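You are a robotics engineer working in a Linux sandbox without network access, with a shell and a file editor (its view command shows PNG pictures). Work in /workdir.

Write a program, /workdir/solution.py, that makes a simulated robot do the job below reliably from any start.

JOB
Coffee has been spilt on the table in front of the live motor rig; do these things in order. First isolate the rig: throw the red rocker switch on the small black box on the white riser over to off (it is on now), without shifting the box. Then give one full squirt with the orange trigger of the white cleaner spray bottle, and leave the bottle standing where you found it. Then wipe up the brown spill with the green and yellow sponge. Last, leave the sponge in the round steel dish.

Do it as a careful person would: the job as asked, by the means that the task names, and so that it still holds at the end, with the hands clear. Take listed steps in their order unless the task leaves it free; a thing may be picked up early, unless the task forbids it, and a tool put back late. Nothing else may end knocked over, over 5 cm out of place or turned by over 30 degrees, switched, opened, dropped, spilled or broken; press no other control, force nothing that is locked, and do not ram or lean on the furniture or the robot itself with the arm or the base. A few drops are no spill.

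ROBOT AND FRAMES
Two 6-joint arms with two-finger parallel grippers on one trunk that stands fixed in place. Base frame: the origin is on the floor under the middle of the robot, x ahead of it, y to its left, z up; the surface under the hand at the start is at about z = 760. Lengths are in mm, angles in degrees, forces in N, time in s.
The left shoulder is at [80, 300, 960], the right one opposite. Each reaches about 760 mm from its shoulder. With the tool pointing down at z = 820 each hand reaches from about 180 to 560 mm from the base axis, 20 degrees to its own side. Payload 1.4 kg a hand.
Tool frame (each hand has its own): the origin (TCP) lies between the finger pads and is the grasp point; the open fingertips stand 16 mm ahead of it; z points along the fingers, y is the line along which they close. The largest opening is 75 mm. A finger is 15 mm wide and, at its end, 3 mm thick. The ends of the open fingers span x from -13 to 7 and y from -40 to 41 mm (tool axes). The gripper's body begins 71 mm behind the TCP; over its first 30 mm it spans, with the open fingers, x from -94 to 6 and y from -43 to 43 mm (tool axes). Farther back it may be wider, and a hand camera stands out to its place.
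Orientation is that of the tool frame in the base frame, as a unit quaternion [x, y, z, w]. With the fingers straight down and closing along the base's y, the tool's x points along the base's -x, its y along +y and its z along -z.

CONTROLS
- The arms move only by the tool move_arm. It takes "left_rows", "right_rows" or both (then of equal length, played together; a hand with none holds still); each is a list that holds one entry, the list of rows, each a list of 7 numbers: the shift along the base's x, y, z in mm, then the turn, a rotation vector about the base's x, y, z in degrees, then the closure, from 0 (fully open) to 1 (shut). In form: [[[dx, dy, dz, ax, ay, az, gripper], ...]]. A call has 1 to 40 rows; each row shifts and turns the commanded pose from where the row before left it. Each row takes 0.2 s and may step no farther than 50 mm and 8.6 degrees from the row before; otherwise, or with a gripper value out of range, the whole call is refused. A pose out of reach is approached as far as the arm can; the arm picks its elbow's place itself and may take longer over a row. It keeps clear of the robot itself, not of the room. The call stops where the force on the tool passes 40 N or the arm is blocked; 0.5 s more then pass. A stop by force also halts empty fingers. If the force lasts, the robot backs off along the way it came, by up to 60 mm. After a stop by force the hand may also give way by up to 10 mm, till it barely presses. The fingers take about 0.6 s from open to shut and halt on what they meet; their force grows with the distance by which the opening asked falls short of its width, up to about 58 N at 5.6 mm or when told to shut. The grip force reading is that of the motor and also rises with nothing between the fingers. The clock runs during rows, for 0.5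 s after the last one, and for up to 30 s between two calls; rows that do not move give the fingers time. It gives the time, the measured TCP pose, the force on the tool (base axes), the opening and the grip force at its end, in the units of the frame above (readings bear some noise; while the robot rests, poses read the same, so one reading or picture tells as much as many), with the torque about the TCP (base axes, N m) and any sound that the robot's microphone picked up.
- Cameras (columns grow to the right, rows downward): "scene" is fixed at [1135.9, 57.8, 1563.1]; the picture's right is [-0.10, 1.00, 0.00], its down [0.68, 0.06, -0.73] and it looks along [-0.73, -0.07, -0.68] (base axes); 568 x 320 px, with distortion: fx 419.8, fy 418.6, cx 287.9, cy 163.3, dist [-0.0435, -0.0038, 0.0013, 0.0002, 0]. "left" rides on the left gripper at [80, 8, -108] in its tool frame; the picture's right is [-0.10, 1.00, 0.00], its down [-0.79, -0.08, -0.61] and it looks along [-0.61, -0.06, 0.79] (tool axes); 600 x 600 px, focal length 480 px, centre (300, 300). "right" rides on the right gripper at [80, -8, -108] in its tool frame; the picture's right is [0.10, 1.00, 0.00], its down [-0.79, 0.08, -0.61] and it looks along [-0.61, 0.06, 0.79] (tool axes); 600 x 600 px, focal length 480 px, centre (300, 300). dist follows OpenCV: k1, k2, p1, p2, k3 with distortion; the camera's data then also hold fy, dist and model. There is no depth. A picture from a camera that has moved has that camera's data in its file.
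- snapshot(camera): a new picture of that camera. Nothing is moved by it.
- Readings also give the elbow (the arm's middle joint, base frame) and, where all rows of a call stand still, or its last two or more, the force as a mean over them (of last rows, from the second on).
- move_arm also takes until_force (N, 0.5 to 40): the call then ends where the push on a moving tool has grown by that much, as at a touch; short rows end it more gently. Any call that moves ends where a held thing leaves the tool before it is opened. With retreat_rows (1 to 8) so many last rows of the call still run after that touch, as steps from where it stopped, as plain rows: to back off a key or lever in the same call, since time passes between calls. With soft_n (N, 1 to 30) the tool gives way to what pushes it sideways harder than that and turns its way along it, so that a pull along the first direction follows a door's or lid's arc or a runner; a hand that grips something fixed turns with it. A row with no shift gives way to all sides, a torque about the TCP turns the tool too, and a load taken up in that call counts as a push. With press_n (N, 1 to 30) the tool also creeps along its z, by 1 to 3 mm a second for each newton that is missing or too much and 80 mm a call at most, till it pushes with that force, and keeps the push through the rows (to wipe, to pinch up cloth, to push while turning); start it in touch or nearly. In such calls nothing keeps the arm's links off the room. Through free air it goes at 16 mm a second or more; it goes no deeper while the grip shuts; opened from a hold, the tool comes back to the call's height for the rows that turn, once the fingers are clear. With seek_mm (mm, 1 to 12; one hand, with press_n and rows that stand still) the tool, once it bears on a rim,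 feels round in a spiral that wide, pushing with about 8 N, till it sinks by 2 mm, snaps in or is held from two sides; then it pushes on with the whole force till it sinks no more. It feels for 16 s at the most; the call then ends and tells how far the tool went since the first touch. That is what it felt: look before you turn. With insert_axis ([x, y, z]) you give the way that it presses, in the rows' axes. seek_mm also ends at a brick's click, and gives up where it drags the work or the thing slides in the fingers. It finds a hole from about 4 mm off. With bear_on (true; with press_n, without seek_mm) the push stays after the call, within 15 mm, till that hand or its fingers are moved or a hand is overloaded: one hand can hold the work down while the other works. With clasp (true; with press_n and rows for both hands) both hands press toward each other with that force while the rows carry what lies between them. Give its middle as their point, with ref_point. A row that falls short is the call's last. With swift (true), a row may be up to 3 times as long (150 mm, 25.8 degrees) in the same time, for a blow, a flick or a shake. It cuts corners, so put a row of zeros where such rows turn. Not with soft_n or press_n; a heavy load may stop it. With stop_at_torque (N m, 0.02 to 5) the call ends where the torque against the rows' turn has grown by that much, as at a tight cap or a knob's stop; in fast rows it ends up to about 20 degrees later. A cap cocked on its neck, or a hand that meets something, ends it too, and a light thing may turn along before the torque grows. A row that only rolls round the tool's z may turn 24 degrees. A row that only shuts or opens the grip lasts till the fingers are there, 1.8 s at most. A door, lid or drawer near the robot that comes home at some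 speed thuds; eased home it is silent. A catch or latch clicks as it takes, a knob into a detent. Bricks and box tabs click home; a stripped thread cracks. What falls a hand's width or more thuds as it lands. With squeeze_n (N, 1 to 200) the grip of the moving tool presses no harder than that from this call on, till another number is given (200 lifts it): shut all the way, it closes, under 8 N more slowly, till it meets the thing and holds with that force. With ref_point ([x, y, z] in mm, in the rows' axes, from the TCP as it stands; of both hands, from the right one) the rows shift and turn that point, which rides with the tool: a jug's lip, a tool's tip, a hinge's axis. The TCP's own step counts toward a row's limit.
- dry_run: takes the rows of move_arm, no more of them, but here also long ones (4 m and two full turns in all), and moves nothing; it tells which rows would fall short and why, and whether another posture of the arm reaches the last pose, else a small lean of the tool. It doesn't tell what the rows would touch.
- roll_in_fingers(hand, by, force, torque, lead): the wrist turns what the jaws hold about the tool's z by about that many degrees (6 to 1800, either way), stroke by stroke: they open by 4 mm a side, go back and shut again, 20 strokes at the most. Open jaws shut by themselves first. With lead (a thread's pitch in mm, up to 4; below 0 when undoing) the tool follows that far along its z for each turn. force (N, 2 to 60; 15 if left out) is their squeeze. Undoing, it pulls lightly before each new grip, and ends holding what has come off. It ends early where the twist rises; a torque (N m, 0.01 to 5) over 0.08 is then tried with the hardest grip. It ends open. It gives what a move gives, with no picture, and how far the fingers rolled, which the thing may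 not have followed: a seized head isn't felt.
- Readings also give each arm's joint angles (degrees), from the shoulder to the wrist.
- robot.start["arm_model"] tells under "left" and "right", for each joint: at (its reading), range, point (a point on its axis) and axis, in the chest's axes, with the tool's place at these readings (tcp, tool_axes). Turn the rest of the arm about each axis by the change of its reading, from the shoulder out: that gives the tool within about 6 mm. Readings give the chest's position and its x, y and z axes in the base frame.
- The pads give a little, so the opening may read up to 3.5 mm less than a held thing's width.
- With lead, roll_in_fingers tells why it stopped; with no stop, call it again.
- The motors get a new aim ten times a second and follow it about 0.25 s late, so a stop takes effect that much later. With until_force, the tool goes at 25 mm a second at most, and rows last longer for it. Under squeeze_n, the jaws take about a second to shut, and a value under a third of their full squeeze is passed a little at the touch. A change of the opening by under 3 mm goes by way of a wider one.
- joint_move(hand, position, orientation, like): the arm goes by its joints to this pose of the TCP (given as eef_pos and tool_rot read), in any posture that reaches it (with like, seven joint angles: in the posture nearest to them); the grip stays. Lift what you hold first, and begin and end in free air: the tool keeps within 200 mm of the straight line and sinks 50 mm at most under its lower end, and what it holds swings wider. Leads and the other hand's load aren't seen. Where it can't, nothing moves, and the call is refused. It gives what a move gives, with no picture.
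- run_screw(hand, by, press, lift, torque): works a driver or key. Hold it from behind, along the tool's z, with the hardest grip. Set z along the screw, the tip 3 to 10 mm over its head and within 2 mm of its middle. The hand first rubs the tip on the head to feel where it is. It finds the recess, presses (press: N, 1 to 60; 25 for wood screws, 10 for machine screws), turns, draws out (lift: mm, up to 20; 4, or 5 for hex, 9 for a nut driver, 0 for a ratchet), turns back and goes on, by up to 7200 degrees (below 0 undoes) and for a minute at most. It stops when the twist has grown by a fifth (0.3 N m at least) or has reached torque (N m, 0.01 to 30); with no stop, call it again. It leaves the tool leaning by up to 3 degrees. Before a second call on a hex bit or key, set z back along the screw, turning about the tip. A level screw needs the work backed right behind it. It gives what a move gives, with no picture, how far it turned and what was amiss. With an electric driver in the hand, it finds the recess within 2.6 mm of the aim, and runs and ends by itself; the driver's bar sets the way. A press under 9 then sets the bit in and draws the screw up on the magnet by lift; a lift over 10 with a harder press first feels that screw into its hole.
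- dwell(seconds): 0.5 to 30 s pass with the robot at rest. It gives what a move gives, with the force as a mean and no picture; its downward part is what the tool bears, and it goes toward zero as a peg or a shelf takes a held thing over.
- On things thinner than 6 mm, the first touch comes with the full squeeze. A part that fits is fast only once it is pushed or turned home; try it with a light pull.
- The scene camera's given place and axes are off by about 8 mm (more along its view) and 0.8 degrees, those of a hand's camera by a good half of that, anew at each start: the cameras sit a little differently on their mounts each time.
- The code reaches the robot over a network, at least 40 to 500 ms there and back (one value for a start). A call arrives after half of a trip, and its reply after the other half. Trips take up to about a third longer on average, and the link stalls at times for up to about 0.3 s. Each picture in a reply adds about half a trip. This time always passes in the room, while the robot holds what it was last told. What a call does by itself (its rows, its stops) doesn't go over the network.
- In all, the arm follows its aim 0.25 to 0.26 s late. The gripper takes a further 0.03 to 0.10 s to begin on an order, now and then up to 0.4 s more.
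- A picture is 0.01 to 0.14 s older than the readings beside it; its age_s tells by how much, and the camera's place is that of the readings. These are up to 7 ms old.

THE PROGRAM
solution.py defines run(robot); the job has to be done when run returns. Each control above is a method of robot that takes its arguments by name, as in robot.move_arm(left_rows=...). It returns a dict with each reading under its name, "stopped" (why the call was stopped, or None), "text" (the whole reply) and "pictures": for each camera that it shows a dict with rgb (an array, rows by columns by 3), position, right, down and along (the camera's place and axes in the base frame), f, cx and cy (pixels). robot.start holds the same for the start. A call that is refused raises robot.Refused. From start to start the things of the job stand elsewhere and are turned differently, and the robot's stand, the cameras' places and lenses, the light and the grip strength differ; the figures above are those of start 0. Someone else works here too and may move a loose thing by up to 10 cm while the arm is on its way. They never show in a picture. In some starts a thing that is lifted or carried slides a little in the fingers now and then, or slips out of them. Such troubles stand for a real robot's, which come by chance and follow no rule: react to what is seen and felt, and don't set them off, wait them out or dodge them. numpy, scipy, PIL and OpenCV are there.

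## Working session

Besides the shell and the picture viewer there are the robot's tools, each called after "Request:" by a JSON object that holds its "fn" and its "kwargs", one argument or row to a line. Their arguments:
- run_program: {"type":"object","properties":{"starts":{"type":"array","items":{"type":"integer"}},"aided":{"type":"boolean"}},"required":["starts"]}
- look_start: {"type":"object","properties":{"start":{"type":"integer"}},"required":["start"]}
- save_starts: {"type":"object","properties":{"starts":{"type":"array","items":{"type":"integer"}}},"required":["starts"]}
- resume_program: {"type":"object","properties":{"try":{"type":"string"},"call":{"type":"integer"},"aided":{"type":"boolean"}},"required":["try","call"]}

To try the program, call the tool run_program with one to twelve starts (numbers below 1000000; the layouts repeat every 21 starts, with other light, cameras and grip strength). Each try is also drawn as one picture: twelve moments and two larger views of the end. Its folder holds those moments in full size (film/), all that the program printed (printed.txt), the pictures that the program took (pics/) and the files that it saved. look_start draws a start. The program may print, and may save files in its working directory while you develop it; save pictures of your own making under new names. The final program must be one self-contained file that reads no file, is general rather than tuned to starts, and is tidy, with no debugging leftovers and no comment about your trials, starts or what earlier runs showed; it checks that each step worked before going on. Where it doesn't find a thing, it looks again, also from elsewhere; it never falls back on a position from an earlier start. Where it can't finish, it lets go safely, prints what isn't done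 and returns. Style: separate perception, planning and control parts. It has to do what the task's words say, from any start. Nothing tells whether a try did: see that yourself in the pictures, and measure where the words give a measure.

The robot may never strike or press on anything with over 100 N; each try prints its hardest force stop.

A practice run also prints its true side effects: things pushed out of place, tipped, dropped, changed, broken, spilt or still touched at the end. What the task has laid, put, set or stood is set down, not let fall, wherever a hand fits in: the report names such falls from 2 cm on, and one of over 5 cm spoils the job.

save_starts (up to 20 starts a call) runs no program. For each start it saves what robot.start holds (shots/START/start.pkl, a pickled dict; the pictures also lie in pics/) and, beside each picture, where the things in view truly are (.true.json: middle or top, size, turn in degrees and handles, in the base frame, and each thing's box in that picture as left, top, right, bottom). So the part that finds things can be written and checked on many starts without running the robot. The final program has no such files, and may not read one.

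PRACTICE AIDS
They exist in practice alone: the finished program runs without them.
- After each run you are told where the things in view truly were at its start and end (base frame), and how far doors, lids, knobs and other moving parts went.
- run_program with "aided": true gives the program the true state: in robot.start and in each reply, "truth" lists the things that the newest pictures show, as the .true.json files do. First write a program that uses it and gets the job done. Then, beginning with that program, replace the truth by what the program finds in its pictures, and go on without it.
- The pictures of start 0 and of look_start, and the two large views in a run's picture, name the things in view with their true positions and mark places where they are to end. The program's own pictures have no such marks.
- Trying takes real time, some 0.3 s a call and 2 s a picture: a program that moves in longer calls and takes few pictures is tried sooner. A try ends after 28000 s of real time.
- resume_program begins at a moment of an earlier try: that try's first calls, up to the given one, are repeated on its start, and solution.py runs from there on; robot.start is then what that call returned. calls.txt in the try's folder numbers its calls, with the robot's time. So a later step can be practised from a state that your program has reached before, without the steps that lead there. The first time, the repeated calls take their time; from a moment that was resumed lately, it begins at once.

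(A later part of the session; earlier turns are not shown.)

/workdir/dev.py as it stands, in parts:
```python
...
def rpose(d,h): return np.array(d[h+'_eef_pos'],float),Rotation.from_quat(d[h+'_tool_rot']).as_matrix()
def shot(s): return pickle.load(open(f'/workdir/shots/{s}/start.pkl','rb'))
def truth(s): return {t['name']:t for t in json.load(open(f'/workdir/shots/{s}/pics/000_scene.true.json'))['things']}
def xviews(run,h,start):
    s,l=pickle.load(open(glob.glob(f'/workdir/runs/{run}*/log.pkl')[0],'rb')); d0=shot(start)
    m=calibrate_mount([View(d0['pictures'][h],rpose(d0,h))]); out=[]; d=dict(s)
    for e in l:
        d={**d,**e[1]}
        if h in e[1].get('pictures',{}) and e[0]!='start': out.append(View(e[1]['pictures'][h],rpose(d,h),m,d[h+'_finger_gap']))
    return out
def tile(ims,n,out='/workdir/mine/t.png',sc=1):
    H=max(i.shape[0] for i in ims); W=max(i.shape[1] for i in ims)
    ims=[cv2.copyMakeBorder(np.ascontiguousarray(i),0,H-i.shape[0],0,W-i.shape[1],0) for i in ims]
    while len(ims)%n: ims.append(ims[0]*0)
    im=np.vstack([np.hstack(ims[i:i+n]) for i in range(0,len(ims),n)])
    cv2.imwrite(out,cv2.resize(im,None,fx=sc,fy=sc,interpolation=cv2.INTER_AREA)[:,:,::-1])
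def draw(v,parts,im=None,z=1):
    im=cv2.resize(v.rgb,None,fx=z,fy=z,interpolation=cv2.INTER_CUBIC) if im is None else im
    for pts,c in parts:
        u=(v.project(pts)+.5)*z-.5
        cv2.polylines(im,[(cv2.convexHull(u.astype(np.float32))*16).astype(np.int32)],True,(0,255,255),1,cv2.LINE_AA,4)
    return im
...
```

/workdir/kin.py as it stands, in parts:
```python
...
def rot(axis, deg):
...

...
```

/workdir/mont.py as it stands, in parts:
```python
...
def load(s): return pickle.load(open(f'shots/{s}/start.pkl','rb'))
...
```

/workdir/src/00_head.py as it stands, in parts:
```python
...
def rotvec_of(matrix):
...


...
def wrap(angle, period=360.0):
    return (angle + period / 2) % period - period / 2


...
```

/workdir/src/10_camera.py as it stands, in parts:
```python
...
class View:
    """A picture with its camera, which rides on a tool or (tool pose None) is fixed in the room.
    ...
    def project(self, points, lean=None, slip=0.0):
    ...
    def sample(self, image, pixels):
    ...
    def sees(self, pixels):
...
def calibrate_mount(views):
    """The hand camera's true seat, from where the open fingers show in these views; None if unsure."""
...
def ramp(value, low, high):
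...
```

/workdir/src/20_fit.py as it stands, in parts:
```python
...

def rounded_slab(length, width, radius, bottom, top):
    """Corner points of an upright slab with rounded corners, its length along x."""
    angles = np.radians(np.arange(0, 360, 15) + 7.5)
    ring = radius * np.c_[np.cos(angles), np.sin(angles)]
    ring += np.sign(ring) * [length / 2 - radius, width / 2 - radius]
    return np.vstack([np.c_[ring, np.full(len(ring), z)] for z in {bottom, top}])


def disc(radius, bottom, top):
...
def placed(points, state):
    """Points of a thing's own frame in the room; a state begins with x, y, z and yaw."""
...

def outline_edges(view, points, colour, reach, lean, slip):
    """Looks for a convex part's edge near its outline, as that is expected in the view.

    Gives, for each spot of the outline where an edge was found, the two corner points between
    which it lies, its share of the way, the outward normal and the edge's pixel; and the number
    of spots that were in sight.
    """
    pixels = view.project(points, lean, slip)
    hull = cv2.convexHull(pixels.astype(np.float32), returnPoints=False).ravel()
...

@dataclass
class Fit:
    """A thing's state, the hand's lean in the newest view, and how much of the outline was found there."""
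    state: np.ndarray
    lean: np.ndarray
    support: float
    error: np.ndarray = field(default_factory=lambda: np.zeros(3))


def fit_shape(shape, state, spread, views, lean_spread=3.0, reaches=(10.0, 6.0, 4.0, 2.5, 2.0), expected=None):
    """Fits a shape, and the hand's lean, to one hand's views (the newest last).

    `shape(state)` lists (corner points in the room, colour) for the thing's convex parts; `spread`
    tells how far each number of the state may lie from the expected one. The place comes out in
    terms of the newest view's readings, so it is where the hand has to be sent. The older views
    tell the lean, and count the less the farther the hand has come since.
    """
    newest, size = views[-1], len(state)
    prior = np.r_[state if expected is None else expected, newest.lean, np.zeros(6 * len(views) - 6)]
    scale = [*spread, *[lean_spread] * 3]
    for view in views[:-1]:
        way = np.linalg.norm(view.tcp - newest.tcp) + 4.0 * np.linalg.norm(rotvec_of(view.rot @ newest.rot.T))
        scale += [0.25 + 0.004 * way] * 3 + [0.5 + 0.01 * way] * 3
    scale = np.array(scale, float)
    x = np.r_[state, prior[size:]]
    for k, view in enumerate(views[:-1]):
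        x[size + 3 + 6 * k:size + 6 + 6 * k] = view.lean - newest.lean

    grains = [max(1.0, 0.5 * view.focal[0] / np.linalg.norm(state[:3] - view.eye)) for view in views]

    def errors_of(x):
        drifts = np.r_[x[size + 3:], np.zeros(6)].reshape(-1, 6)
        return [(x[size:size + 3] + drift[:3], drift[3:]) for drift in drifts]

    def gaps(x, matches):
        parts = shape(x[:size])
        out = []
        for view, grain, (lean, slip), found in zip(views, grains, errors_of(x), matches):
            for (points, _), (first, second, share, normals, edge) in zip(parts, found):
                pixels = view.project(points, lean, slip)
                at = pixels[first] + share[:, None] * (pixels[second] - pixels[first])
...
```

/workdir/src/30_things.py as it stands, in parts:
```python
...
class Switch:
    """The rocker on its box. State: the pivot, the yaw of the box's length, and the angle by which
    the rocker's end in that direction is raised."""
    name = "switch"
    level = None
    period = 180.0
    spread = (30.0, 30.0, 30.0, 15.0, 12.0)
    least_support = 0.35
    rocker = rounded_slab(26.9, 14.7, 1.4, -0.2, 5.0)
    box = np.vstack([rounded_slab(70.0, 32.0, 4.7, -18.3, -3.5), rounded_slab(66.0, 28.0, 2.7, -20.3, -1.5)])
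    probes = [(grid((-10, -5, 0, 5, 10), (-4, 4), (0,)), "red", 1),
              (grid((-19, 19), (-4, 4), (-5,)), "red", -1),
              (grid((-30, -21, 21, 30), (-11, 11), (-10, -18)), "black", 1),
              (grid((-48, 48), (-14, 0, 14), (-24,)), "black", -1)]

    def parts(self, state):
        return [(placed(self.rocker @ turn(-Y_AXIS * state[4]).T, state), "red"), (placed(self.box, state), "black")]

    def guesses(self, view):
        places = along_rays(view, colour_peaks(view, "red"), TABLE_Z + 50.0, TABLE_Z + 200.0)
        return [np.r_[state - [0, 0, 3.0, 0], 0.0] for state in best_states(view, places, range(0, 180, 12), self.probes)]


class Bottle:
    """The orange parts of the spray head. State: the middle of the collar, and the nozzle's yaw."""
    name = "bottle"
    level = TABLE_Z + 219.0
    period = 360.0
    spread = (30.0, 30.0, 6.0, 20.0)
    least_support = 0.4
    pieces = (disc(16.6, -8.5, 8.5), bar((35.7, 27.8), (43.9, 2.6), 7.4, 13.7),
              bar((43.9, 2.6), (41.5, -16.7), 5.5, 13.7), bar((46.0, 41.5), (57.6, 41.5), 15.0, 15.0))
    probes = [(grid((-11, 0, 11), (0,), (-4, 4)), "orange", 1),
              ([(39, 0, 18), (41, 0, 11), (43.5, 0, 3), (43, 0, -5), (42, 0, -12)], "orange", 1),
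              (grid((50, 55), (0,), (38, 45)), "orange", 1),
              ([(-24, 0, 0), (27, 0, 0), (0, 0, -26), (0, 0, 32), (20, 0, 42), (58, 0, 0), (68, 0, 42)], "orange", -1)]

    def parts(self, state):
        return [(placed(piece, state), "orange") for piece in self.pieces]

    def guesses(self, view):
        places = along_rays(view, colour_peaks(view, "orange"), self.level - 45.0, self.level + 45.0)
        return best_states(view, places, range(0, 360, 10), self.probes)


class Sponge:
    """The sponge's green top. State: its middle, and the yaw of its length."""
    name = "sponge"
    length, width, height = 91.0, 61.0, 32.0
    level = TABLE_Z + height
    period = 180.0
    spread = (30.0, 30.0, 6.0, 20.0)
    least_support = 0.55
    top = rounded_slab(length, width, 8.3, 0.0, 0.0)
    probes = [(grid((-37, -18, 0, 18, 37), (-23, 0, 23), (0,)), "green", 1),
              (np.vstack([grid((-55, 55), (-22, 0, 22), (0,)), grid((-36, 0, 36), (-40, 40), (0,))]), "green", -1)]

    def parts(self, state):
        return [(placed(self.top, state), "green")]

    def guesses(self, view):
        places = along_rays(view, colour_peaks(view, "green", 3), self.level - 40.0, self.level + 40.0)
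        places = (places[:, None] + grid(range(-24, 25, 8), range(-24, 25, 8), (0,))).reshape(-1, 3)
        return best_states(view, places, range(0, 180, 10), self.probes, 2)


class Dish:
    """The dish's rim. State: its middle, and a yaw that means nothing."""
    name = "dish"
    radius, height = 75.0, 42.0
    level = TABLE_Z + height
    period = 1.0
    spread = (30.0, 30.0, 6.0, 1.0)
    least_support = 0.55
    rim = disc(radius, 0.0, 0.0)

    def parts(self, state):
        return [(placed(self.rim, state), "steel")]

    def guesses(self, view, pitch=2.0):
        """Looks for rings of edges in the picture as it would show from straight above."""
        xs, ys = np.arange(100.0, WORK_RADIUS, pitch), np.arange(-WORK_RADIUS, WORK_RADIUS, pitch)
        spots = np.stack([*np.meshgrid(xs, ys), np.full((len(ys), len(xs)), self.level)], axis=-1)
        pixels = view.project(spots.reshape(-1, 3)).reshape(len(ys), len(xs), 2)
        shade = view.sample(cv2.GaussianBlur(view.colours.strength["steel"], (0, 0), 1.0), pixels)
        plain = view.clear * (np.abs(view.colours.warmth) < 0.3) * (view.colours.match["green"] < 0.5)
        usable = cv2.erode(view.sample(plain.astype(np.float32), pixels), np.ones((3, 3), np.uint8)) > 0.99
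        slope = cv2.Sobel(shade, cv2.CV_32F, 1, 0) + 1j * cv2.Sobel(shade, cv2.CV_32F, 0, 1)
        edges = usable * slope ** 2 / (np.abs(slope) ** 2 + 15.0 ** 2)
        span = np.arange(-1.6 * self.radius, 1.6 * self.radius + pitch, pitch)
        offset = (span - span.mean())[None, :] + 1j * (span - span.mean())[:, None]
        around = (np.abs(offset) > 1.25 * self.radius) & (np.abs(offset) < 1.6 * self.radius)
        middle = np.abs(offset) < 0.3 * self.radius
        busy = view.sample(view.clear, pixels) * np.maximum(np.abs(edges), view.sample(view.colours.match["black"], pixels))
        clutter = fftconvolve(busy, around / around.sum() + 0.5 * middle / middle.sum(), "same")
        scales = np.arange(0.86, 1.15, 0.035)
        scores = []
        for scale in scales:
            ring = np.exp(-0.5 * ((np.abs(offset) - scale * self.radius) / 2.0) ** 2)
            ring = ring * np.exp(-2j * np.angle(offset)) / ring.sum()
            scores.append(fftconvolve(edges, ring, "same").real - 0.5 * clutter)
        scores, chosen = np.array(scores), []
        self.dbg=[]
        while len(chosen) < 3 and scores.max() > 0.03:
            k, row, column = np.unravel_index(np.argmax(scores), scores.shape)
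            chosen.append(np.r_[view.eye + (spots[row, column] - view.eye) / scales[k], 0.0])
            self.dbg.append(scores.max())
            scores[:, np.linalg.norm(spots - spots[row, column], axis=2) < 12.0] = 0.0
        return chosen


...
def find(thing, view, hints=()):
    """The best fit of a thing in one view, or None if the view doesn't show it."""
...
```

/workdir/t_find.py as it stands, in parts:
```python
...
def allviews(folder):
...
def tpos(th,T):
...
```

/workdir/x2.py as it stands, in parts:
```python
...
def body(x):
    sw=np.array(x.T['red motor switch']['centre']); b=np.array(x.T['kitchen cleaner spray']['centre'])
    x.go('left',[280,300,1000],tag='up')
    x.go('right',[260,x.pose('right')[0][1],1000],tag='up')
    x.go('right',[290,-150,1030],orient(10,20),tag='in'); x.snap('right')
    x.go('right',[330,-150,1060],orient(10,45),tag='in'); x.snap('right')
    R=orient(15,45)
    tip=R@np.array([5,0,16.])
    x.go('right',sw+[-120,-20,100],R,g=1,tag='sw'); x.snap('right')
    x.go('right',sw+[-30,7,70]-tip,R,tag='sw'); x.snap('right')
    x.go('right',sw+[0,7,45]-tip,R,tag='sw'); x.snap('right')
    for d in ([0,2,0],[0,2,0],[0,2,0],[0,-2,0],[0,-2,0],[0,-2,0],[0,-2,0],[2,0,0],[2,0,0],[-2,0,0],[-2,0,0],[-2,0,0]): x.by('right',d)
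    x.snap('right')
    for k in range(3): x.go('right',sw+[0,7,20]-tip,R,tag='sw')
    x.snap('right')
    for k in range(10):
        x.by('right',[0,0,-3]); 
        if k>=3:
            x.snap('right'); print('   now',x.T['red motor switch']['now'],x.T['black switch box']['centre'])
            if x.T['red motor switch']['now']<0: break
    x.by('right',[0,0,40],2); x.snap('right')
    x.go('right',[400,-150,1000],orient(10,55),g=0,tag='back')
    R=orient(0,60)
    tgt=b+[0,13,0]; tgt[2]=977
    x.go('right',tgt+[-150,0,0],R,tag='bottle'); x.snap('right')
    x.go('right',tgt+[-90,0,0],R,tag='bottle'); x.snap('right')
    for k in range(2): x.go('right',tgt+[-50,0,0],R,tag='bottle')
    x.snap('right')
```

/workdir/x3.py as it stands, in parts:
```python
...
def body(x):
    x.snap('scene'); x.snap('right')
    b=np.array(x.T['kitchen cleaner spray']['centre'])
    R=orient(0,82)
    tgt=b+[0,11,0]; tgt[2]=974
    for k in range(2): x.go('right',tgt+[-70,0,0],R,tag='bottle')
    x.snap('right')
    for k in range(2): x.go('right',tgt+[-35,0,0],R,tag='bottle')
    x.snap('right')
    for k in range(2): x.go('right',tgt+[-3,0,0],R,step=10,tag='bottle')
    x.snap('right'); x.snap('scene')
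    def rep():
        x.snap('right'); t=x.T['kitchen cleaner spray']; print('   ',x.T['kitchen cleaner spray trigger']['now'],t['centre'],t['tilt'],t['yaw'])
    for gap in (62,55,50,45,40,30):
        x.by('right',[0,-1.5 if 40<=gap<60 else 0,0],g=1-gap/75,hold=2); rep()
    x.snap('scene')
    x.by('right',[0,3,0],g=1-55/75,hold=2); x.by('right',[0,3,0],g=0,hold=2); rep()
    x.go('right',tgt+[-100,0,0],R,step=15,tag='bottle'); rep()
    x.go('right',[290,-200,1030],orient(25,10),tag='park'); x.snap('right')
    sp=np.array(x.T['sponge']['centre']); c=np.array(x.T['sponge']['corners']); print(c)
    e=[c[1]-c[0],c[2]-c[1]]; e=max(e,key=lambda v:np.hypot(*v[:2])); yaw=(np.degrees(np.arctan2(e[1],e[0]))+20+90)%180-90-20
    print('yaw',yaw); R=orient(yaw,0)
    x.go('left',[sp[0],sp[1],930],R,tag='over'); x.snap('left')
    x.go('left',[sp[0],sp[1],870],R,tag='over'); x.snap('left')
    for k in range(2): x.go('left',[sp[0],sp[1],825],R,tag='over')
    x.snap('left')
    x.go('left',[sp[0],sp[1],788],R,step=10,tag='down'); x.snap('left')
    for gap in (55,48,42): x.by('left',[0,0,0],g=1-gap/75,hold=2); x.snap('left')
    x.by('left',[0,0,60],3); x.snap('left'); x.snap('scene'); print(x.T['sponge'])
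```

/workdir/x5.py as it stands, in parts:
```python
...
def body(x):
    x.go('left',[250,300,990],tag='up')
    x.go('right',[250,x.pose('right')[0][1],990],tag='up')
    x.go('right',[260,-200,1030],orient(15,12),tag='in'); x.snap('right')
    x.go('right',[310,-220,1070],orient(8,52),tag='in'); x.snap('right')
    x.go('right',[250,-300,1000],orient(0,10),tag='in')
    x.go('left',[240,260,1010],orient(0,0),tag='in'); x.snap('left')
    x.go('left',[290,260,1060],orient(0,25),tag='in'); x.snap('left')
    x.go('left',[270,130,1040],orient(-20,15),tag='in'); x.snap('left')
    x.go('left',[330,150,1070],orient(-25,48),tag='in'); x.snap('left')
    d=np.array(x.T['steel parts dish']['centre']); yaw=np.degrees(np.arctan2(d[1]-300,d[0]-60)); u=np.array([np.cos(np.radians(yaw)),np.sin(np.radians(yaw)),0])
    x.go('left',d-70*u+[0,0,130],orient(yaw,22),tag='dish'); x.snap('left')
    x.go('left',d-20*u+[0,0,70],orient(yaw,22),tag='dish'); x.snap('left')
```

View /workdir/mine/t.png

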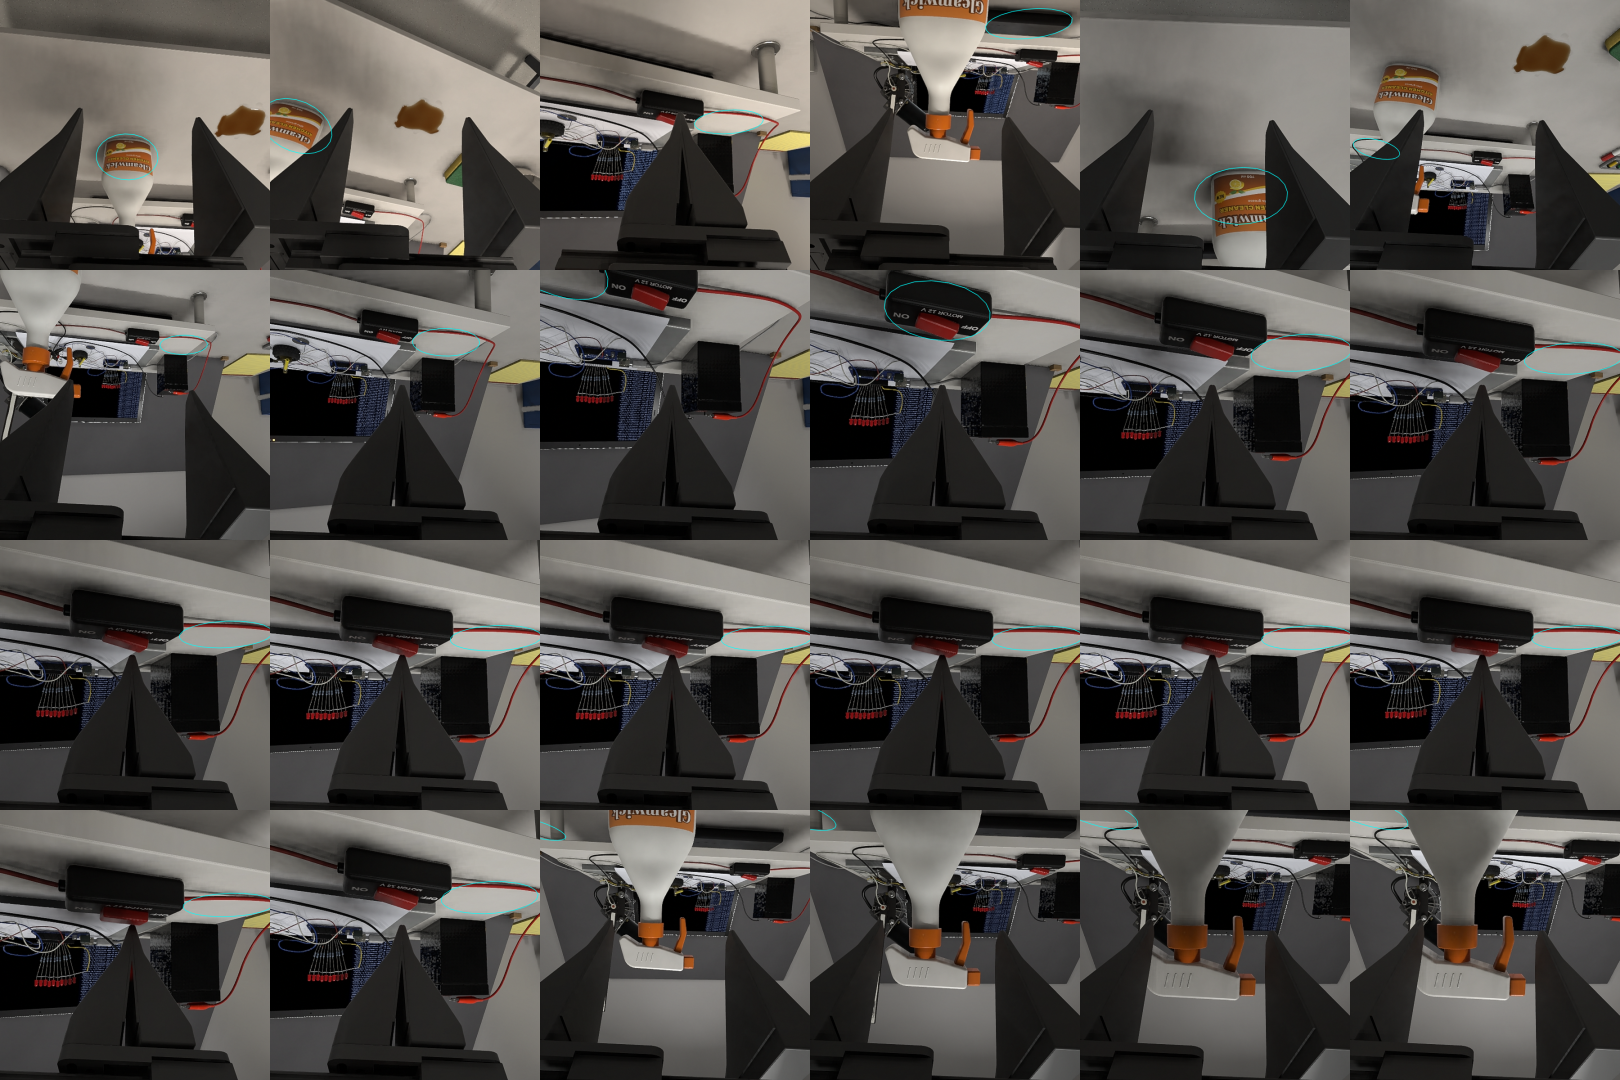

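```bash
cd /workdir; cat > t2.py <<'E'
from t_find import *
ims=[]
def shape(s): return [(placed(disc(s[4],0,0),s),'steel'),(placed(disc(s[5],-s[6],-s[6]),s),'steel')]
for f in ['008_start2','008_start12','008_start8','008_start5','008_start6','008_start17']:
    V=allviews('runs/'+f); vs=[V[k][1] for k in (8,9)]; p=tpos(DISH,V[9][2])
    for v in vs: r=find(DISH,v,[np.r_[p,0]]); v.lean=r.lean if r else v.lean
    r=fit_shape(shape,np.r_[r.state,75,56,39],(30,30,6,1,.01,5,.1),vs,expected=np.r_[r.state[:2],802,0,75,56,39]); print(r.state,r.lean,r.support,p)
    ims.append(draw(vs[0],shape(r.state)))
tile(ims,3,sc=.8)
E
python3 t2.py
```

```text
[579.8 277.5 804.5   0.2  75.   59.8  39. ] [-1.2  0.4  0.4] 0.4262512649190269 [578. 277. 802.]
[474.4 198.2 799.7   0.2  75.   59.8  39. ] [-1.6 -1.3 -3.3] 0.41264832214719815 [473. 198. 802.]
[461.8 351.5 805.    0.1  75.   57.3  39. ] [-0.8  0.  -0.5] 0.5623480186838459 [461. 352. 802.]
[350.6 331.8 799.6  -0.2  75.   58.5  39. ] [-0.4 -0.4 -1.8] 0.3759047057780561 [349. 331. 802.]
[551.6 136.6 799.    0.1  75.   58.5  39. ] [-2.8 -2.2 -0.6] 0.3930038864878063 [548. 135. 802.]
[342.2 393.3 812.4  -0.1  75.   58.7  39. ] [-1.5  5.8  1.3] 0.43629152802035903 [341. 387. 802.]
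```

View /workdir/mine/t.png

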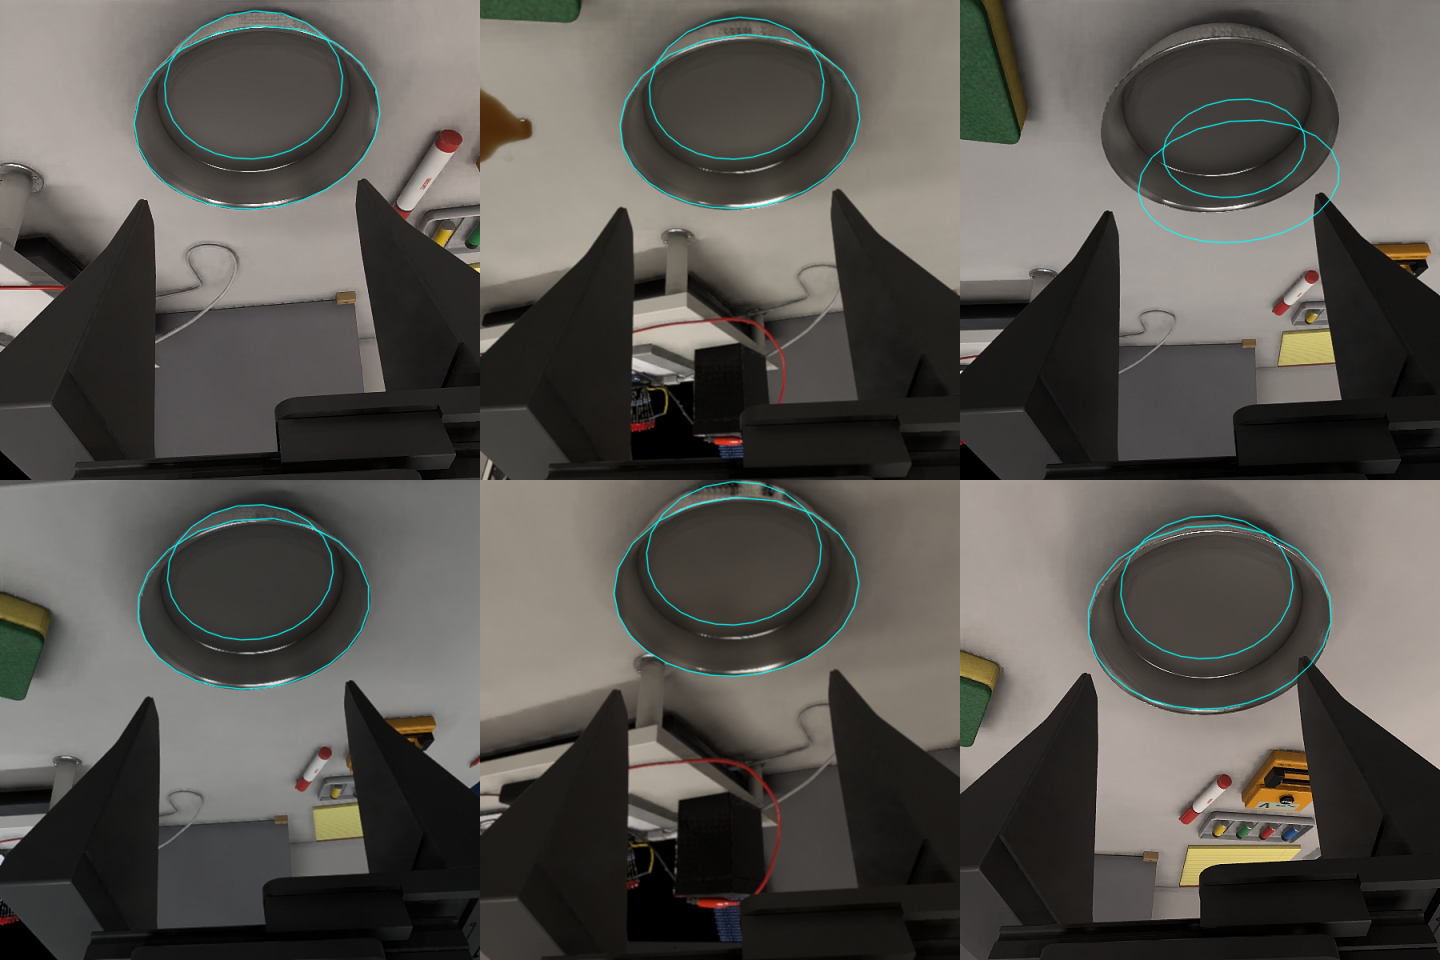

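```bash
cd /workdir; sed -i "s/np.r_\[r.state,75,56,39\],(30,30,6,1,.01,5,.1)/np.r_[r.state,75,64,35],(30,30,6,1,.01,5,5)/; s/802,0,75,56,39/802,0,75,64,35/; s/'008_start8',/'008_start15',/" t2.py; python3 t2.py
```

```text
[579.8 277.8 804.4   0.   75.   64.5  30.7] [-1.2  0.4  1. ] 0.9399555752887918 [578. 277. 802.]
[474.7 198.6 799.5   0.   75.   64.5  30.9] [-1.3 -1.3 -3.1] 0.9442673704375605 [473. 198. 802.]
[603.5 248.  805.   -0.6  75.   64.4  30.9] [-1.7  1.2 -0.5] 0.9475997074078548 [601. 250. 802.]
[350.5 331.5 799.4   0.   75.   64.9  30. ] [-0.4 -0.3 -2.5] 0.9644604431952066 [349. 331. 802.]
[551.6 136.7 799.1   0.1  75.   64.5  30.8] [-2.6 -2.3 -0.8] 0.9547697973090993 [548. 135. 802.]
[342.2 393.3 812.2   0.1  75.   63.4  28.4] [-1.6  5.9  1.4] 0.889713947901745 [341. 387. 802.]
```

```bash
cd /workdir; python3 - <<'E'
s=open('src/20_fit.py').read()
head=s[:s.index("def outline_edges")]
body='''@dataclass
class Edges:
    """Spots of a convex part's outline at which a picture shows an edge.

    Each lies a `share` of the way from the part's `first` corner point to its `second`.
    """
    first: np.ndarray
    second: np.ndarray
    share: np.ndarray
    normals: np.ndarray
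    pixels: np.ndarray
    in_sight: int

    def gaps(self, corners):
        """How far the outline through these corner pixels runs outside the edges."""
        at = corners[self.first] + self.share[:, None] * (corners[self.second] - corners[self.first])
        return np.sum((at - self.pixels) * self.normals, axis=1)


def find_edges(view, corners, colour, reach):
    """Looks for edges of a colour within `reach` pixels of the outline round these corner pixels."""
    hull = cv2.convexHull(corners.astype(np.float32), returnPoints=False).ravel()
    first, second = hull, np.roll(hull, -1)
    sides = corners[second] - corners[first]
    lengths = np.linalg.norm(sides, axis=1) + 1e-6
    ends = np.cumsum(lengths)
    spots = (np.arange(OUTLINE_SPOTS) + 0.5) * ends[-1] / OUTLINE_SPOTS
    side = np.searchsorted(ends, spots)
    share = 1.0 - (ends[side] - spots) / lengths[side]
    at = corners[first[side]] + share[:, None] * sides[side]
    normals = sides[side][:, ::-1] * [1.0, -1.0] / lengths[side, None]
    normals *= np.sign(np.sum(normals * (at - corners[hull].mean(axis=0)), axis=1))[:, None]
    offsets = np.arange(-reach, reach + 0.01, 0.25)

    def profile(image, shift):
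        return view.sample(image, at[:, None] + (offsets + shift)[None, :, None] * normals[:, None])

    strength, match = view.colours.strength[colour], view.colours.match.get(colour)
    drop = profile(strength, -1.0) - profile(strength, 1.0)
    drop = np.abs(drop) if match is None else drop * (profile(match, -2.0) > 0.5) * (profile(match, 2.5) < 0.5)
    drop *= np.minimum(profile(view.clear, -2.0), profile(view.clear, 2.5)) > 0.99
    drop *= np.exp(-0.5 * (offsets / reach) ** 2)
    best = np.argmax(drop, axis=1)
    good = (drop.max(axis=1) > 3.0) & (best > 0) & (best < len(offsets) - 1)
    return Edges(first[side][good], second[side][good], share[good], normals[good],
                 (at + offsets[best, None] * normals)[good], int(view.sees(at).sum()))


@dataclass
class Sighting:
    """A thing's shape as fitted to one view.

    The state is in terms of that view's readings, so it is where that hand has to be sent.
    `support` is the share of the outline in sight that shows as an edge, `whole` the share in
    sight, and `grain` the number of pixels by which a good edge may be off.
    """
    view: View
    state: np.ndarray
    lean: np.ndarray
    grain: float
    edges: list = field(default_factory=list)
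    support: float = 0.0
    whole: float = 0.0

    def gaps(self, parts, lean, slip=0.0):
        return [edges.gaps(self.view.project(points, lean, slip)) / self.grain
                for (points, _), edges in zip(parts, self.edges)]


def adjust(thing, newest, older=(), tolerance=np.inf, rounds=3):
    """Improves a sighting's state and lean so that they agree with its edges and with older sightings.

    The older ones tell the hand's lean, and count the less the farther the hand has come since.
    Gives the state, the lean and the strain, which is large if the sightings don't go together.
    """
    size = len(newest.state)
    prior = np.r_[newest.state, newest.view.lean, np.zeros(6 * len(older))]
    x = np.r_[newest.state, newest.lean, np.zeros(6 * len(older))]
    prior[2] = prior[2] if thing.level is None else thing.level
    scale = [*thing.spread, *[LEAN_SPREAD] * 3]
    for other in older:
        way = np.linalg.norm(other.view.tcp - newest.view.tcp)
        way += 4.0 * np.linalg.norm(rotvec_of(other.view.rot @ newest.view.rot.T))
        scale += [0.25 + 0.004 * way] * 3 + [0.5 + 0.01 * way] * 3
    scale = np.array(scale)

    def gaps(x):
        parts, lean = thing.parts(x[:size]), x[size:size + 3]
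        found = newest.gaps(parts, lean)
        for other, drift in zip(older, x[size + 3:].reshape(-1, 6)):
            found += other.gaps(parts, lean + drift[:3], drift[3:])
        return np.concatenate(found)

    for _ in range(rounds):
        gap = gaps(x)
        slope = np.array([gaps(x + 0.01 * unit) - gap for unit in np.eye(len(x))]).T / 0.01
        weight = 1.0 / (1.0 + (gap / tolerance) ** 2) / 1.5 ** 2
        normal = slope.T @ (weight[:, None] * slope) + np.diag(scale ** -2.0)
        x = x - np.linalg.solve(normal, slope.T @ (weight * gap) + (x - prior) / scale ** 2)
    return x[:size], x[size:size + 3], float(np.sum(((x - prior) / scale) ** 2))


def fit_shape(thing, state, view):
    """Fits a thing's shape to a view, beginning at this state."""
    grain = max(1.0, 0.5 * view.focal[0] / np.linalg.norm(state[:3] - view.eye))
    seen = Sighting(view, np.array(state, float), view.lean, grain)
    for reach in (10.0, 6.0, 4.0, 2.5, 2.0):
        seen.edges = [find_edges(view, view.project(points, seen.lean), colour, reach * grain)
                      for points, colour in thing.parts(seen.state)]
        seen.state, seen.lean, _ = adjust(thing, seen, tolerance=0.35 * reach)
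    found = np.array([np.sum(np.abs(gap) < 1.5) for gap in seen.gaps(thing.parts(seen.state), seen.lean)])
    in_sight = np.array([edges.in_sight for edges in seen.edges])
    seen.whole = float(in_sight.mean() / OUTLINE_SPOTS)
    weakest = np.min((found + 4.0) / (in_sight + 4.0))
    seen.support = float(np.sqrt(weakest * found.mean() / max(in_sight.mean(), 0.35 * OUTLINE_SPOTS)))
    return seen
'''
head=head.replace("def rounded_slab","OUTLINE_SPOTS = 48\nLEAN_SPREAD = 3.0\n\n\ndef rounded_slab")
open('src/20_fit.py','w').write(head+body)

s=open('src/30_things.py').read()
s=s[:s.index("class Dish:")]
s=s.replace("    least_support = 0.35\n","    least_support, sure_support = 0.4, 0.68\n").replace("    least_support = 0.4\n","    least_support, sure_support = 0.4, 0.58\n").replace("    least_support = 0.55\n","    least_support, sure_support = 0.55, 0.75\n")
s+='''class Dish:
    """The dish's rim and the ring at the foot of its wall. State: the rim's middle, and an idle yaw."""
    name = "dish"
    radius, height = 75.0, 42.0
    level = TABLE_Z + height
    period = 1.0
    spread = (30.0, 30.0, 6.0, 1.0)
    least_support, sure_support = 0.6, 0.7
    rings = ((radius, 0.0), (64.5, -30.8))

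    def parts(self, state):
        return [(placed(disc(radius, z, z), state), "steel") for radius, z in self.rings]

    def guesses(self, view, pitch=2.0):
        """Looks for a ring of edges on plain ground, in the picture as it would show from straight above."""
        xs, ys = np.arange(100.0, WORK_RADIUS, pitch), np.arange(-WORK_RADIUS, WORK_RADIUS, pitch)
        spots = np.stack([*np.meshgrid(xs, ys), np.full((len(ys), len(xs)), self.level)], axis=-1)
        pixels = view.project(spots.reshape(-1, 3)).reshape(len(ys), len(xs), 2)
        colours = view.colours
        gaudy = np.maximum(ramp(np.abs(colours.warmth), 0.25, 0.4), colours.match["green"])
        usable = cv2.erode(view.sample(view.clear * (1.0 - gaudy), pixels), np.ones((3, 3), np.uint8)) > 0.9
        usable &= np.linalg.norm(spots - view.eye, axis=2) < 3.0 * (view.eye[2] - self.level)
        shade = view.sample(cv2.GaussianBlur(colours.strength["steel"], (0, 0), 1.0), pixels)
        slope = cv2.Sobel(shade, cv2.CV_32F, 1, 0) + 1j * cv2.Sobel(shade, cv2.CV_32F, 0, 1)
        edges = usable * slope ** 2 / (np.abs(slope) ** 2 + 15.0 ** 2)
        busy = np.maximum(np.abs(edges), view.sample(view.clear * np.maximum(gaudy, colours.match["black"]), pixels))

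        span = np.arange(-60, 61) * pitch
        offset = span[None, :] + 1j * span[:, None]
        around = (np.abs(offset) > 1.25 * self.radius) & (np.abs(offset) < 1.6 * self.radius)
        middle = np.abs(offset) < 0.3 * self.radius
        clutter = fftconvolve(busy, around / around.sum() + 0.5 * middle / middle.sum(), "same")
        radii, scores = self.radius * np.arange(0.83, 1.15, 0.035), []
        for radius in radii:
            ring = np.exp(-0.5 * ((np.abs(offset) - radius) / 2.0) ** 2)
            ring = ring * np.exp(-2j * np.angle(offset)) / ring.sum()
            scores.append(fftconvolve(edges, ring, "same").real - 0.5 * clutter)
        scores, chosen = np.array(scores), []
        while len(chosen) < 6 and scores.max() > 0.15:
            k, row, column = np.unravel_index(np.argmax(scores), scores.shape)
            chosen += [np.r_[view.eye + (spots[row, column] - view.eye) * radius / radii[k] - UP * z, 0.0]
                       for radius, z in self.rings]
            scores[:, np.linalg.norm(spots - spots[row, column], axis=2) < 12.0] = 0.0
        return chosen


SWITCH, BOTTLE, SPONGE, DISH = Switch(), Bottle(), Sponge(), Dish()


class Tracker:
    """Follows one thing from view to view, and notices if it has been moved in between."""

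    def __init__(self, thing):
        self.thing = thing
        self.sightings = []

    @property
    def state(self):
        return self.sightings[-1].state if self.sightings else None

    def update(self, view):
        """Takes in a new view, and tells whether that shows the thing."""
        seen = self._best_fit(view)
        if seen is None:
            return False
        older = [other for other in self.sightings[-3:] if other.view.mount is view.mount]
        if self.sightings:
            half_turns = np.round((self.state[3] - seen.state[3]) / self.thing.period)
            seen = fit_shape(self.thing, self.thing_turned(seen.state, half_turns), view)
        if older:
            state, lean, strain = adjust(self.thing, seen, older, rounds=4)
            if strain < 30.0:
                seen.state, seen.lean = state, lean
            else:
                older = []
        view.lean = seen.lean
        self.sightings = older + [seen]
        return True

    def _best_fit(self, view):
        """Where the thing was last, a weaker fit will do than elsewhere."""
        last = self.sightings[-1] if self.sightings else None
        starts = self.thing.guesses(view) + ([last.state] if last else [])
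        best, best_rank = None, 0.0
        for seen in (fit_shape(self.thing, state, view) for state in starts):
            near = last is not None and (np.linalg.norm(seen.state[:3] - last.state[:3])
                                         < 20.0 + 0.15 * np.linalg.norm(view.eye - last.view.eye))
            sure = seen.support >= self.thing.sure_support and seen.whole >= self.thing.sure_whole
            rank = seen.support + 0.1 * near
            if (sure or near and seen.support >= self.thing.least_support) and rank > best_rank:
                best, best_rank = seen, rank
        return best
'''
open('src/30_things.py','w').write(s)
E
```

```text
(no output)
```

```bash
cd /workdir; ls -la src; grep -n "thing_turned\|sure_whole\|class \|^def " src/20_fit.py src/30_things.py
```

```text
total 44
drwxr-xr-x 2 agent agent  4096 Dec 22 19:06 .
drwxr-xr-x 8 agent agent  4096 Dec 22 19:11 ..
-rw-r--r-- 1 agent agent  1412 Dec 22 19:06 00_head.py
-rw-r--r-- 1 agent agent  8454 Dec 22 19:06 10_camera.py
-rw-r--r-- 1 agent agent  7011 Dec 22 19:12 20_fit.py
-rw-r--r-- 1 agent agent 10510 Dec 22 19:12 30_things.py
src/20_fit.py:10:def rounded_slab(length, width, radius, bottom, top):
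src/20_fit.py:18:def disc(radius, bottom, top):
src/20_fit.py:22:def bar(start, end, thickness, width):
src/20_fit.py:30:def placed(points, state):
src/20_fit.py:36:class Edges:
src/20_fit.py:54:def find_edges(view, corners, colour, reach):
src/20_fit.py:84:class Sighting:
src/20_fit.py:104:def adjust(thing, newest, older=(), tolerance=np.inf, rounds=3):
src/20_fit.py:137:def fit_shape(thing, state, view):
src/30_things.py:5:def colour_peaks(view, colour, count=12):
src/30_things.py:20:def along_rays(view, pixels, low, high):
src/30_things.py:26:def best_states(view, places, yaws, probes, count=3):
src/30_things.py:50:def grid(*ranges):
src/30_things.py:54:class Switch:
src/30_things.py:77:class Bottle:
src/30_things.py:99:class Sponge:
src/30_things.py:120:class Dish:
src/30_things.py:169:class Tracker:
src/30_things.py:188:            seen = fit_shape(self.thing, self.thing_turned(seen.state, half_turns), view)
src/30_things.py:207:            sure = seen.support >= self.thing.sure_support and seen.whole >= self.thing.sure_whole
```

```bash
cd /workdir; python3 - <<'E'
s=open('src/30_things.py').read()
s=s.replace('''        if self.sightings:
            half_turns = np.round((self.state[3] - seen.state[3]) / self.thing.period)
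            seen = fit_shape(self.thing, self.thing_turned(seen.state, half_turns), view)
''','')
s=s.replace('''        starts = self.thing.guesses(view) + ([last.state] if last else [])
''','''        starts = self.thing.guesses(view)
        if last is not None:
            for state in starts:
                state[3] = last.state[3] + wrap(state[3] - last.state[3], self.thing.period)
            starts.append(last.state)
''')
s=s.replace("least_support, sure_support = 0.4, 0.68","least_support, sure_support, sure_whole = 0.4, 0.68, 0.85")
s=s.replace("least_support, sure_support = 0.4, 0.58","least_support, sure_support, sure_whole = 0.4, 0.58, 0.7")
s=s.replace("least_support, sure_support = 0.55, 0.75","least_support, sure_support, sure_whole = 0.55, 0.75, 0.5")
s=s.replace("least_support, sure_support = 0.6, 0.7","least_support, sure_support, sure_whole = 0.6, 0.7, 0.35")
open('src/30_things.py','w').write(s)
E
cat > t_find.py <<'E'
from dev import *
import time
names={'switch':'red motor switch','bottle':'kitchen cleaner spray','sponge':'sponge','dish':'steel parts dish'}
def allviews(folder):
    s,l=pickle.load(open(folder+'/log.pkl','rb')); st=int(folder.split('start')[1]); d0=shot(st); T=truth(st)
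    m={h:calibrate_mount([View(d0['pictures'][h],rpose(d0,h))]) for h in SIDES}; d=dict(s); out=[]
    for e in l:
        d={**d,**e[1]}
        T={**T,**{t['name']:t for t in e[1].get('truth',[])}}
        for h in SIDES:
            if h in e[1].get('pictures',{}): out.append((h,View(e[1]['pictures'][h],rpose(d,h),m[h],d[h+'_finger_gap']),T))
    return out
def tpos(th,T):
    p=np.array(T[names[th.name]]['centre'],float); p[2]=th.level or 876; return p
if __name__=='__main__':
  th=globals()[sys.argv[1]]; ims=[]; track=len(sys.argv)>2
  for f in sorted(glob.glob('runs/00[3-8]*')):
    out=[]; tr={h:Tracker(th) for h in SIDES}; tmax=0
    for k,(h,v,T) in enumerate(allviews(f)):
        p=tpos(th,T); vis=v.sees(v.project(p))[0]
        if not track: tr[h]=Tracker(th)
        if tr[h].sightings: v.lean=tr[h].sightings[-1].lean
        t=time.time(); ok=tr[h].update(v); tmax=max(tmax,time.time()-t)
        if not ok:
            if vis: out.append(f'{k}:MISS'); ims.append(v.rgb)
        else:
            r=tr[h].sightings[-1]
            e=np.linalg.norm(r.state[:3]-p); out.append(f'{k}:{"FALSE " if e>60 else ""}{e:.0f}/{r.support:.2f}'[:].replace('0.','.')+(f'/{r.state[4]*np.sin(np.radians(r.state[3])):.0f}' if th is SWITCH else '')+(f'({len(tr[h].sightings)})' if track else ''))
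            if e>60: ims.append(draw(v,th.parts(r.state)))
    if out: print(f[5:],' '.join(out),f'{tmax:.2f}s')
  if ims: tile(ims[:24],6,sc=.45)
E
for t in SWITCH BOTTLE SPONGE DISH; do echo $t; python3 t_find.py $t track; done
```

```text
SWITCH
003_start0 4:MISS 7:18/.76/10(1) 8:13/.75/9(2) 0.14s
004_start1 2:17/.77/10(1) 3:8/.77/10(2) 4:6/.74/10(3) 5:5/.79/11(4) 6:4/.72/11(4) 7:5/.68/11(4) 8:6/.65/11(4) 9:6/.69/10(4) 10:7/.62/9(4) 11:7/.59/8(4) 12:7/.61/7(4) 13:7/.62/6(4) 14:7/.66/5(4) 15:6/.66/5(4) 16:8/.60/10(1) 17:13/.80/9(2) 18:10/.79/9(3) 19:9/.82/9(4) 0.21s
005_start1 0:4/.82/10(1) 1:6/.83/9(2) 13:13/.87/9(3) 0.15s
006_start1 2:25/.88/8(1) 4:28/.87/8(2) 6:29/.87/8(3) 8:28/.87/9(4) 10:29/.84/9(4) 12:29/.85/9(4) 0.14s
007_start1 0:25/.87/8(1) 2:53/.86/-3(1) 6:40/.88/-3(2) 10:40/.83/-3(3) 0.13s
008_start12 2:MISS 3:27/.81/6(1) 5:35/.85/10(1) 6:19/.87/10(2) 7:17/.85/10(3) 0.14s
008_start15 3:6/.79/8(1) 6:14/.84/11(1) 7:17/.76/9(2) 0.12s
008_start17 2:37/.85/7(1) 3:7/.85/7(2) 5:MISS 6:42/.88/10(1) 7:32/.87/10(2) 0.13s
008_start2 2:22/.88/9(1) 3:22/.81/9(2) 5:12/.85/11(1) 6:14/.88/10(2) 7:10/.87/11(3) 0.15s
008_start20 2:12/.82/10(1) 3:18/.87/10(2) 6:16/.88/10(1) 7:16/.85/10(2) 0.14s
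008_start5 2:20/.84/7(1) 3:12/.79/8(2) 5:36/.87/10(1) 6:23/.87/10(2) 7:9/.82/10(3) 0.14s
008_start6 2:15/.82/10(1) 3:11/.77/9(2) 6:21/.87/10(1) 7:27/.84/9(2) 0.13s
008_start8 2:22/.76/8(1) 3:14/.79/8(2) 5:MISS 6:15/.74/10(1) 7:6/.76/9(2) 0.12s
BOTTLE
003_start0 7:20/.84(1) 8:18/.62(2) 0.24s
004_start1 3:8/.79(1) 17:13/.84(2) 18:10/.80(3) 19:7/.74(4) 0.26s
005_start1 0:6/.77(1) 1:6/.79(2) 2:7/.61(3) 3:7/.65(4) 4:9/.63(1) 5:8/.57(2) 6:10/.51(1) 7:MISS 8:MISS 9:MISS 10:MISS 11:7/.64(1) 12:6/.61(1) 13:43/.50(1) 0.43s
008_start12 3:8/.77(1) 7:MISS 0.16s
008_start15 3:8/.75(1) 7:MISS 0.17s
008_start17 2:MISS 3:6/.59(1) 7:MISS 0.16s
008_start2 3:7/.79(1) 7:MISS 0.16s
008_start20 3:4/.72(1) 0.14s
008_start5 3:14/.77(1) 7:MISS 0.15s
008_start6 3:12/.78(1) 0.16s
008_start8 3:4/.76(1) 7:MISS 0.15s
SPONGE
003_start0 3:20/1.00(1) 4:39/1.00(1) 0.10s
005_start1 13:25/.78(1) 14:11/1.00(1) 15:9/1.00(2) 16:8/1.00(3) 17:6/1.00(4) 18:6/.89(4) 19:6/.71(4) 20:6/.56(1) 21:7/.63(2) 0.32s
006_start1 0:6/1.00(1) 1:6/.59(2) 3:MISS 5:MISS 6:MISS 7:MISS 8:MISS 9:MISS 10:MISS 11:MISS 12:FALSE 118/.96(1) 0.21s
007_start1 1:MISS 2:FALSE 107/.88(1) 3:MISS 4:FALSE 91/.90(1) 5:MISS 6:MISS 7:MISS 8:MISS 9:MISS 10:MISS 0.18s
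008_start12 4:20/1.00(1) 5:20/.85(2) 6:18/1.00(3) 0.06s
008_start15 0:13/.97(1) 2:49/1.00(1) 4:19/1.00(2) 5:21/1.00(3) 6:26/1.00(1) 0.07s
008_start17 2:FALSE 63/1.00(1) 4:25/1.00(1) 5:26/1.00(2) 6:47/1.00(1) 8:27/.98(1) 0.10s
008_start2 4:24/.98(1) 5:25/.60(2) 6:21/1.00(3) 0.05s
008_start20 2:12/.85(1) 4:26/1.00(1) 6:26/1.00(2) 0.07s
008_start5 2:45/1.00(1) 4:21/1.03(1) 5:19/1.00(2) 6:18/1.00(3) 8:21/1.00(4) 0.08s
008_start6 2:31/1.00(1) 4:25/1.00(1) 5:23/1.00(2) 6:24/1.00(3) 0.07s
008_start8 4:18/1.00(1) 5:19/1.00(2) 6:21/1.00(3) 8:20/1.00(4) 0.07s
DISH
003_start0 0:13/.97(1) 3:10/.96(2) 0.46s
004_start1 0:2/.95(1) 2:FALSE 784/.73(1) 0.52s
008_start12 0:8/.92(1) 2:44/.86(1) 4:10/.96(2) 5:13/.99(3) 6:11/1.00(4) 8:5/.91(4) 9:3/.93(4) 0.48s
008_start15 0:20/.89(1) 2:2/.95(1) 4:17/.98(2) 5:21/1.00(3) 6:15/.98(4) 8:5/.95(4) 9:4/.94(4) 0.47s
008_start17 4:12/.93(1) 5:16/1.00(2) 8:11/.97(1) 9:11/.91(2) 0.47s
008_start2 0:6/.98(1) 4:6/1.00(2) 5:6/.99(3) 6:6/.98(4) 7:FALSE 716/.70(1) 8:4/.91(1) 9:3/.89(2) 0.44s
008_start20 0:3/1.00(1) 4:3/.97(2) 5:3/.83(3) 8:4/.97(4) 9:5/.93(1) 0.47s
008_start5 0:4/1.00(1) 4:5/.96(2) 5:5/.94(3) 8:3/.97(4) 9:2/.96(4) 0.50s
008_start6 2:16/.83(1) 4:46/.83(1) 5:25/.86(1) 6:11/.98(1) 8:5/.89(2) 9:5/.93(3) 0.43s
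008_start8 0:3/.95(1) 4:4/.98(2) 5:4/1.00(3) 6:3/.68(4) 7:FALSE 887/.71(1) 8:3/.95(1) 9:6/.75(1) 0.42s
```

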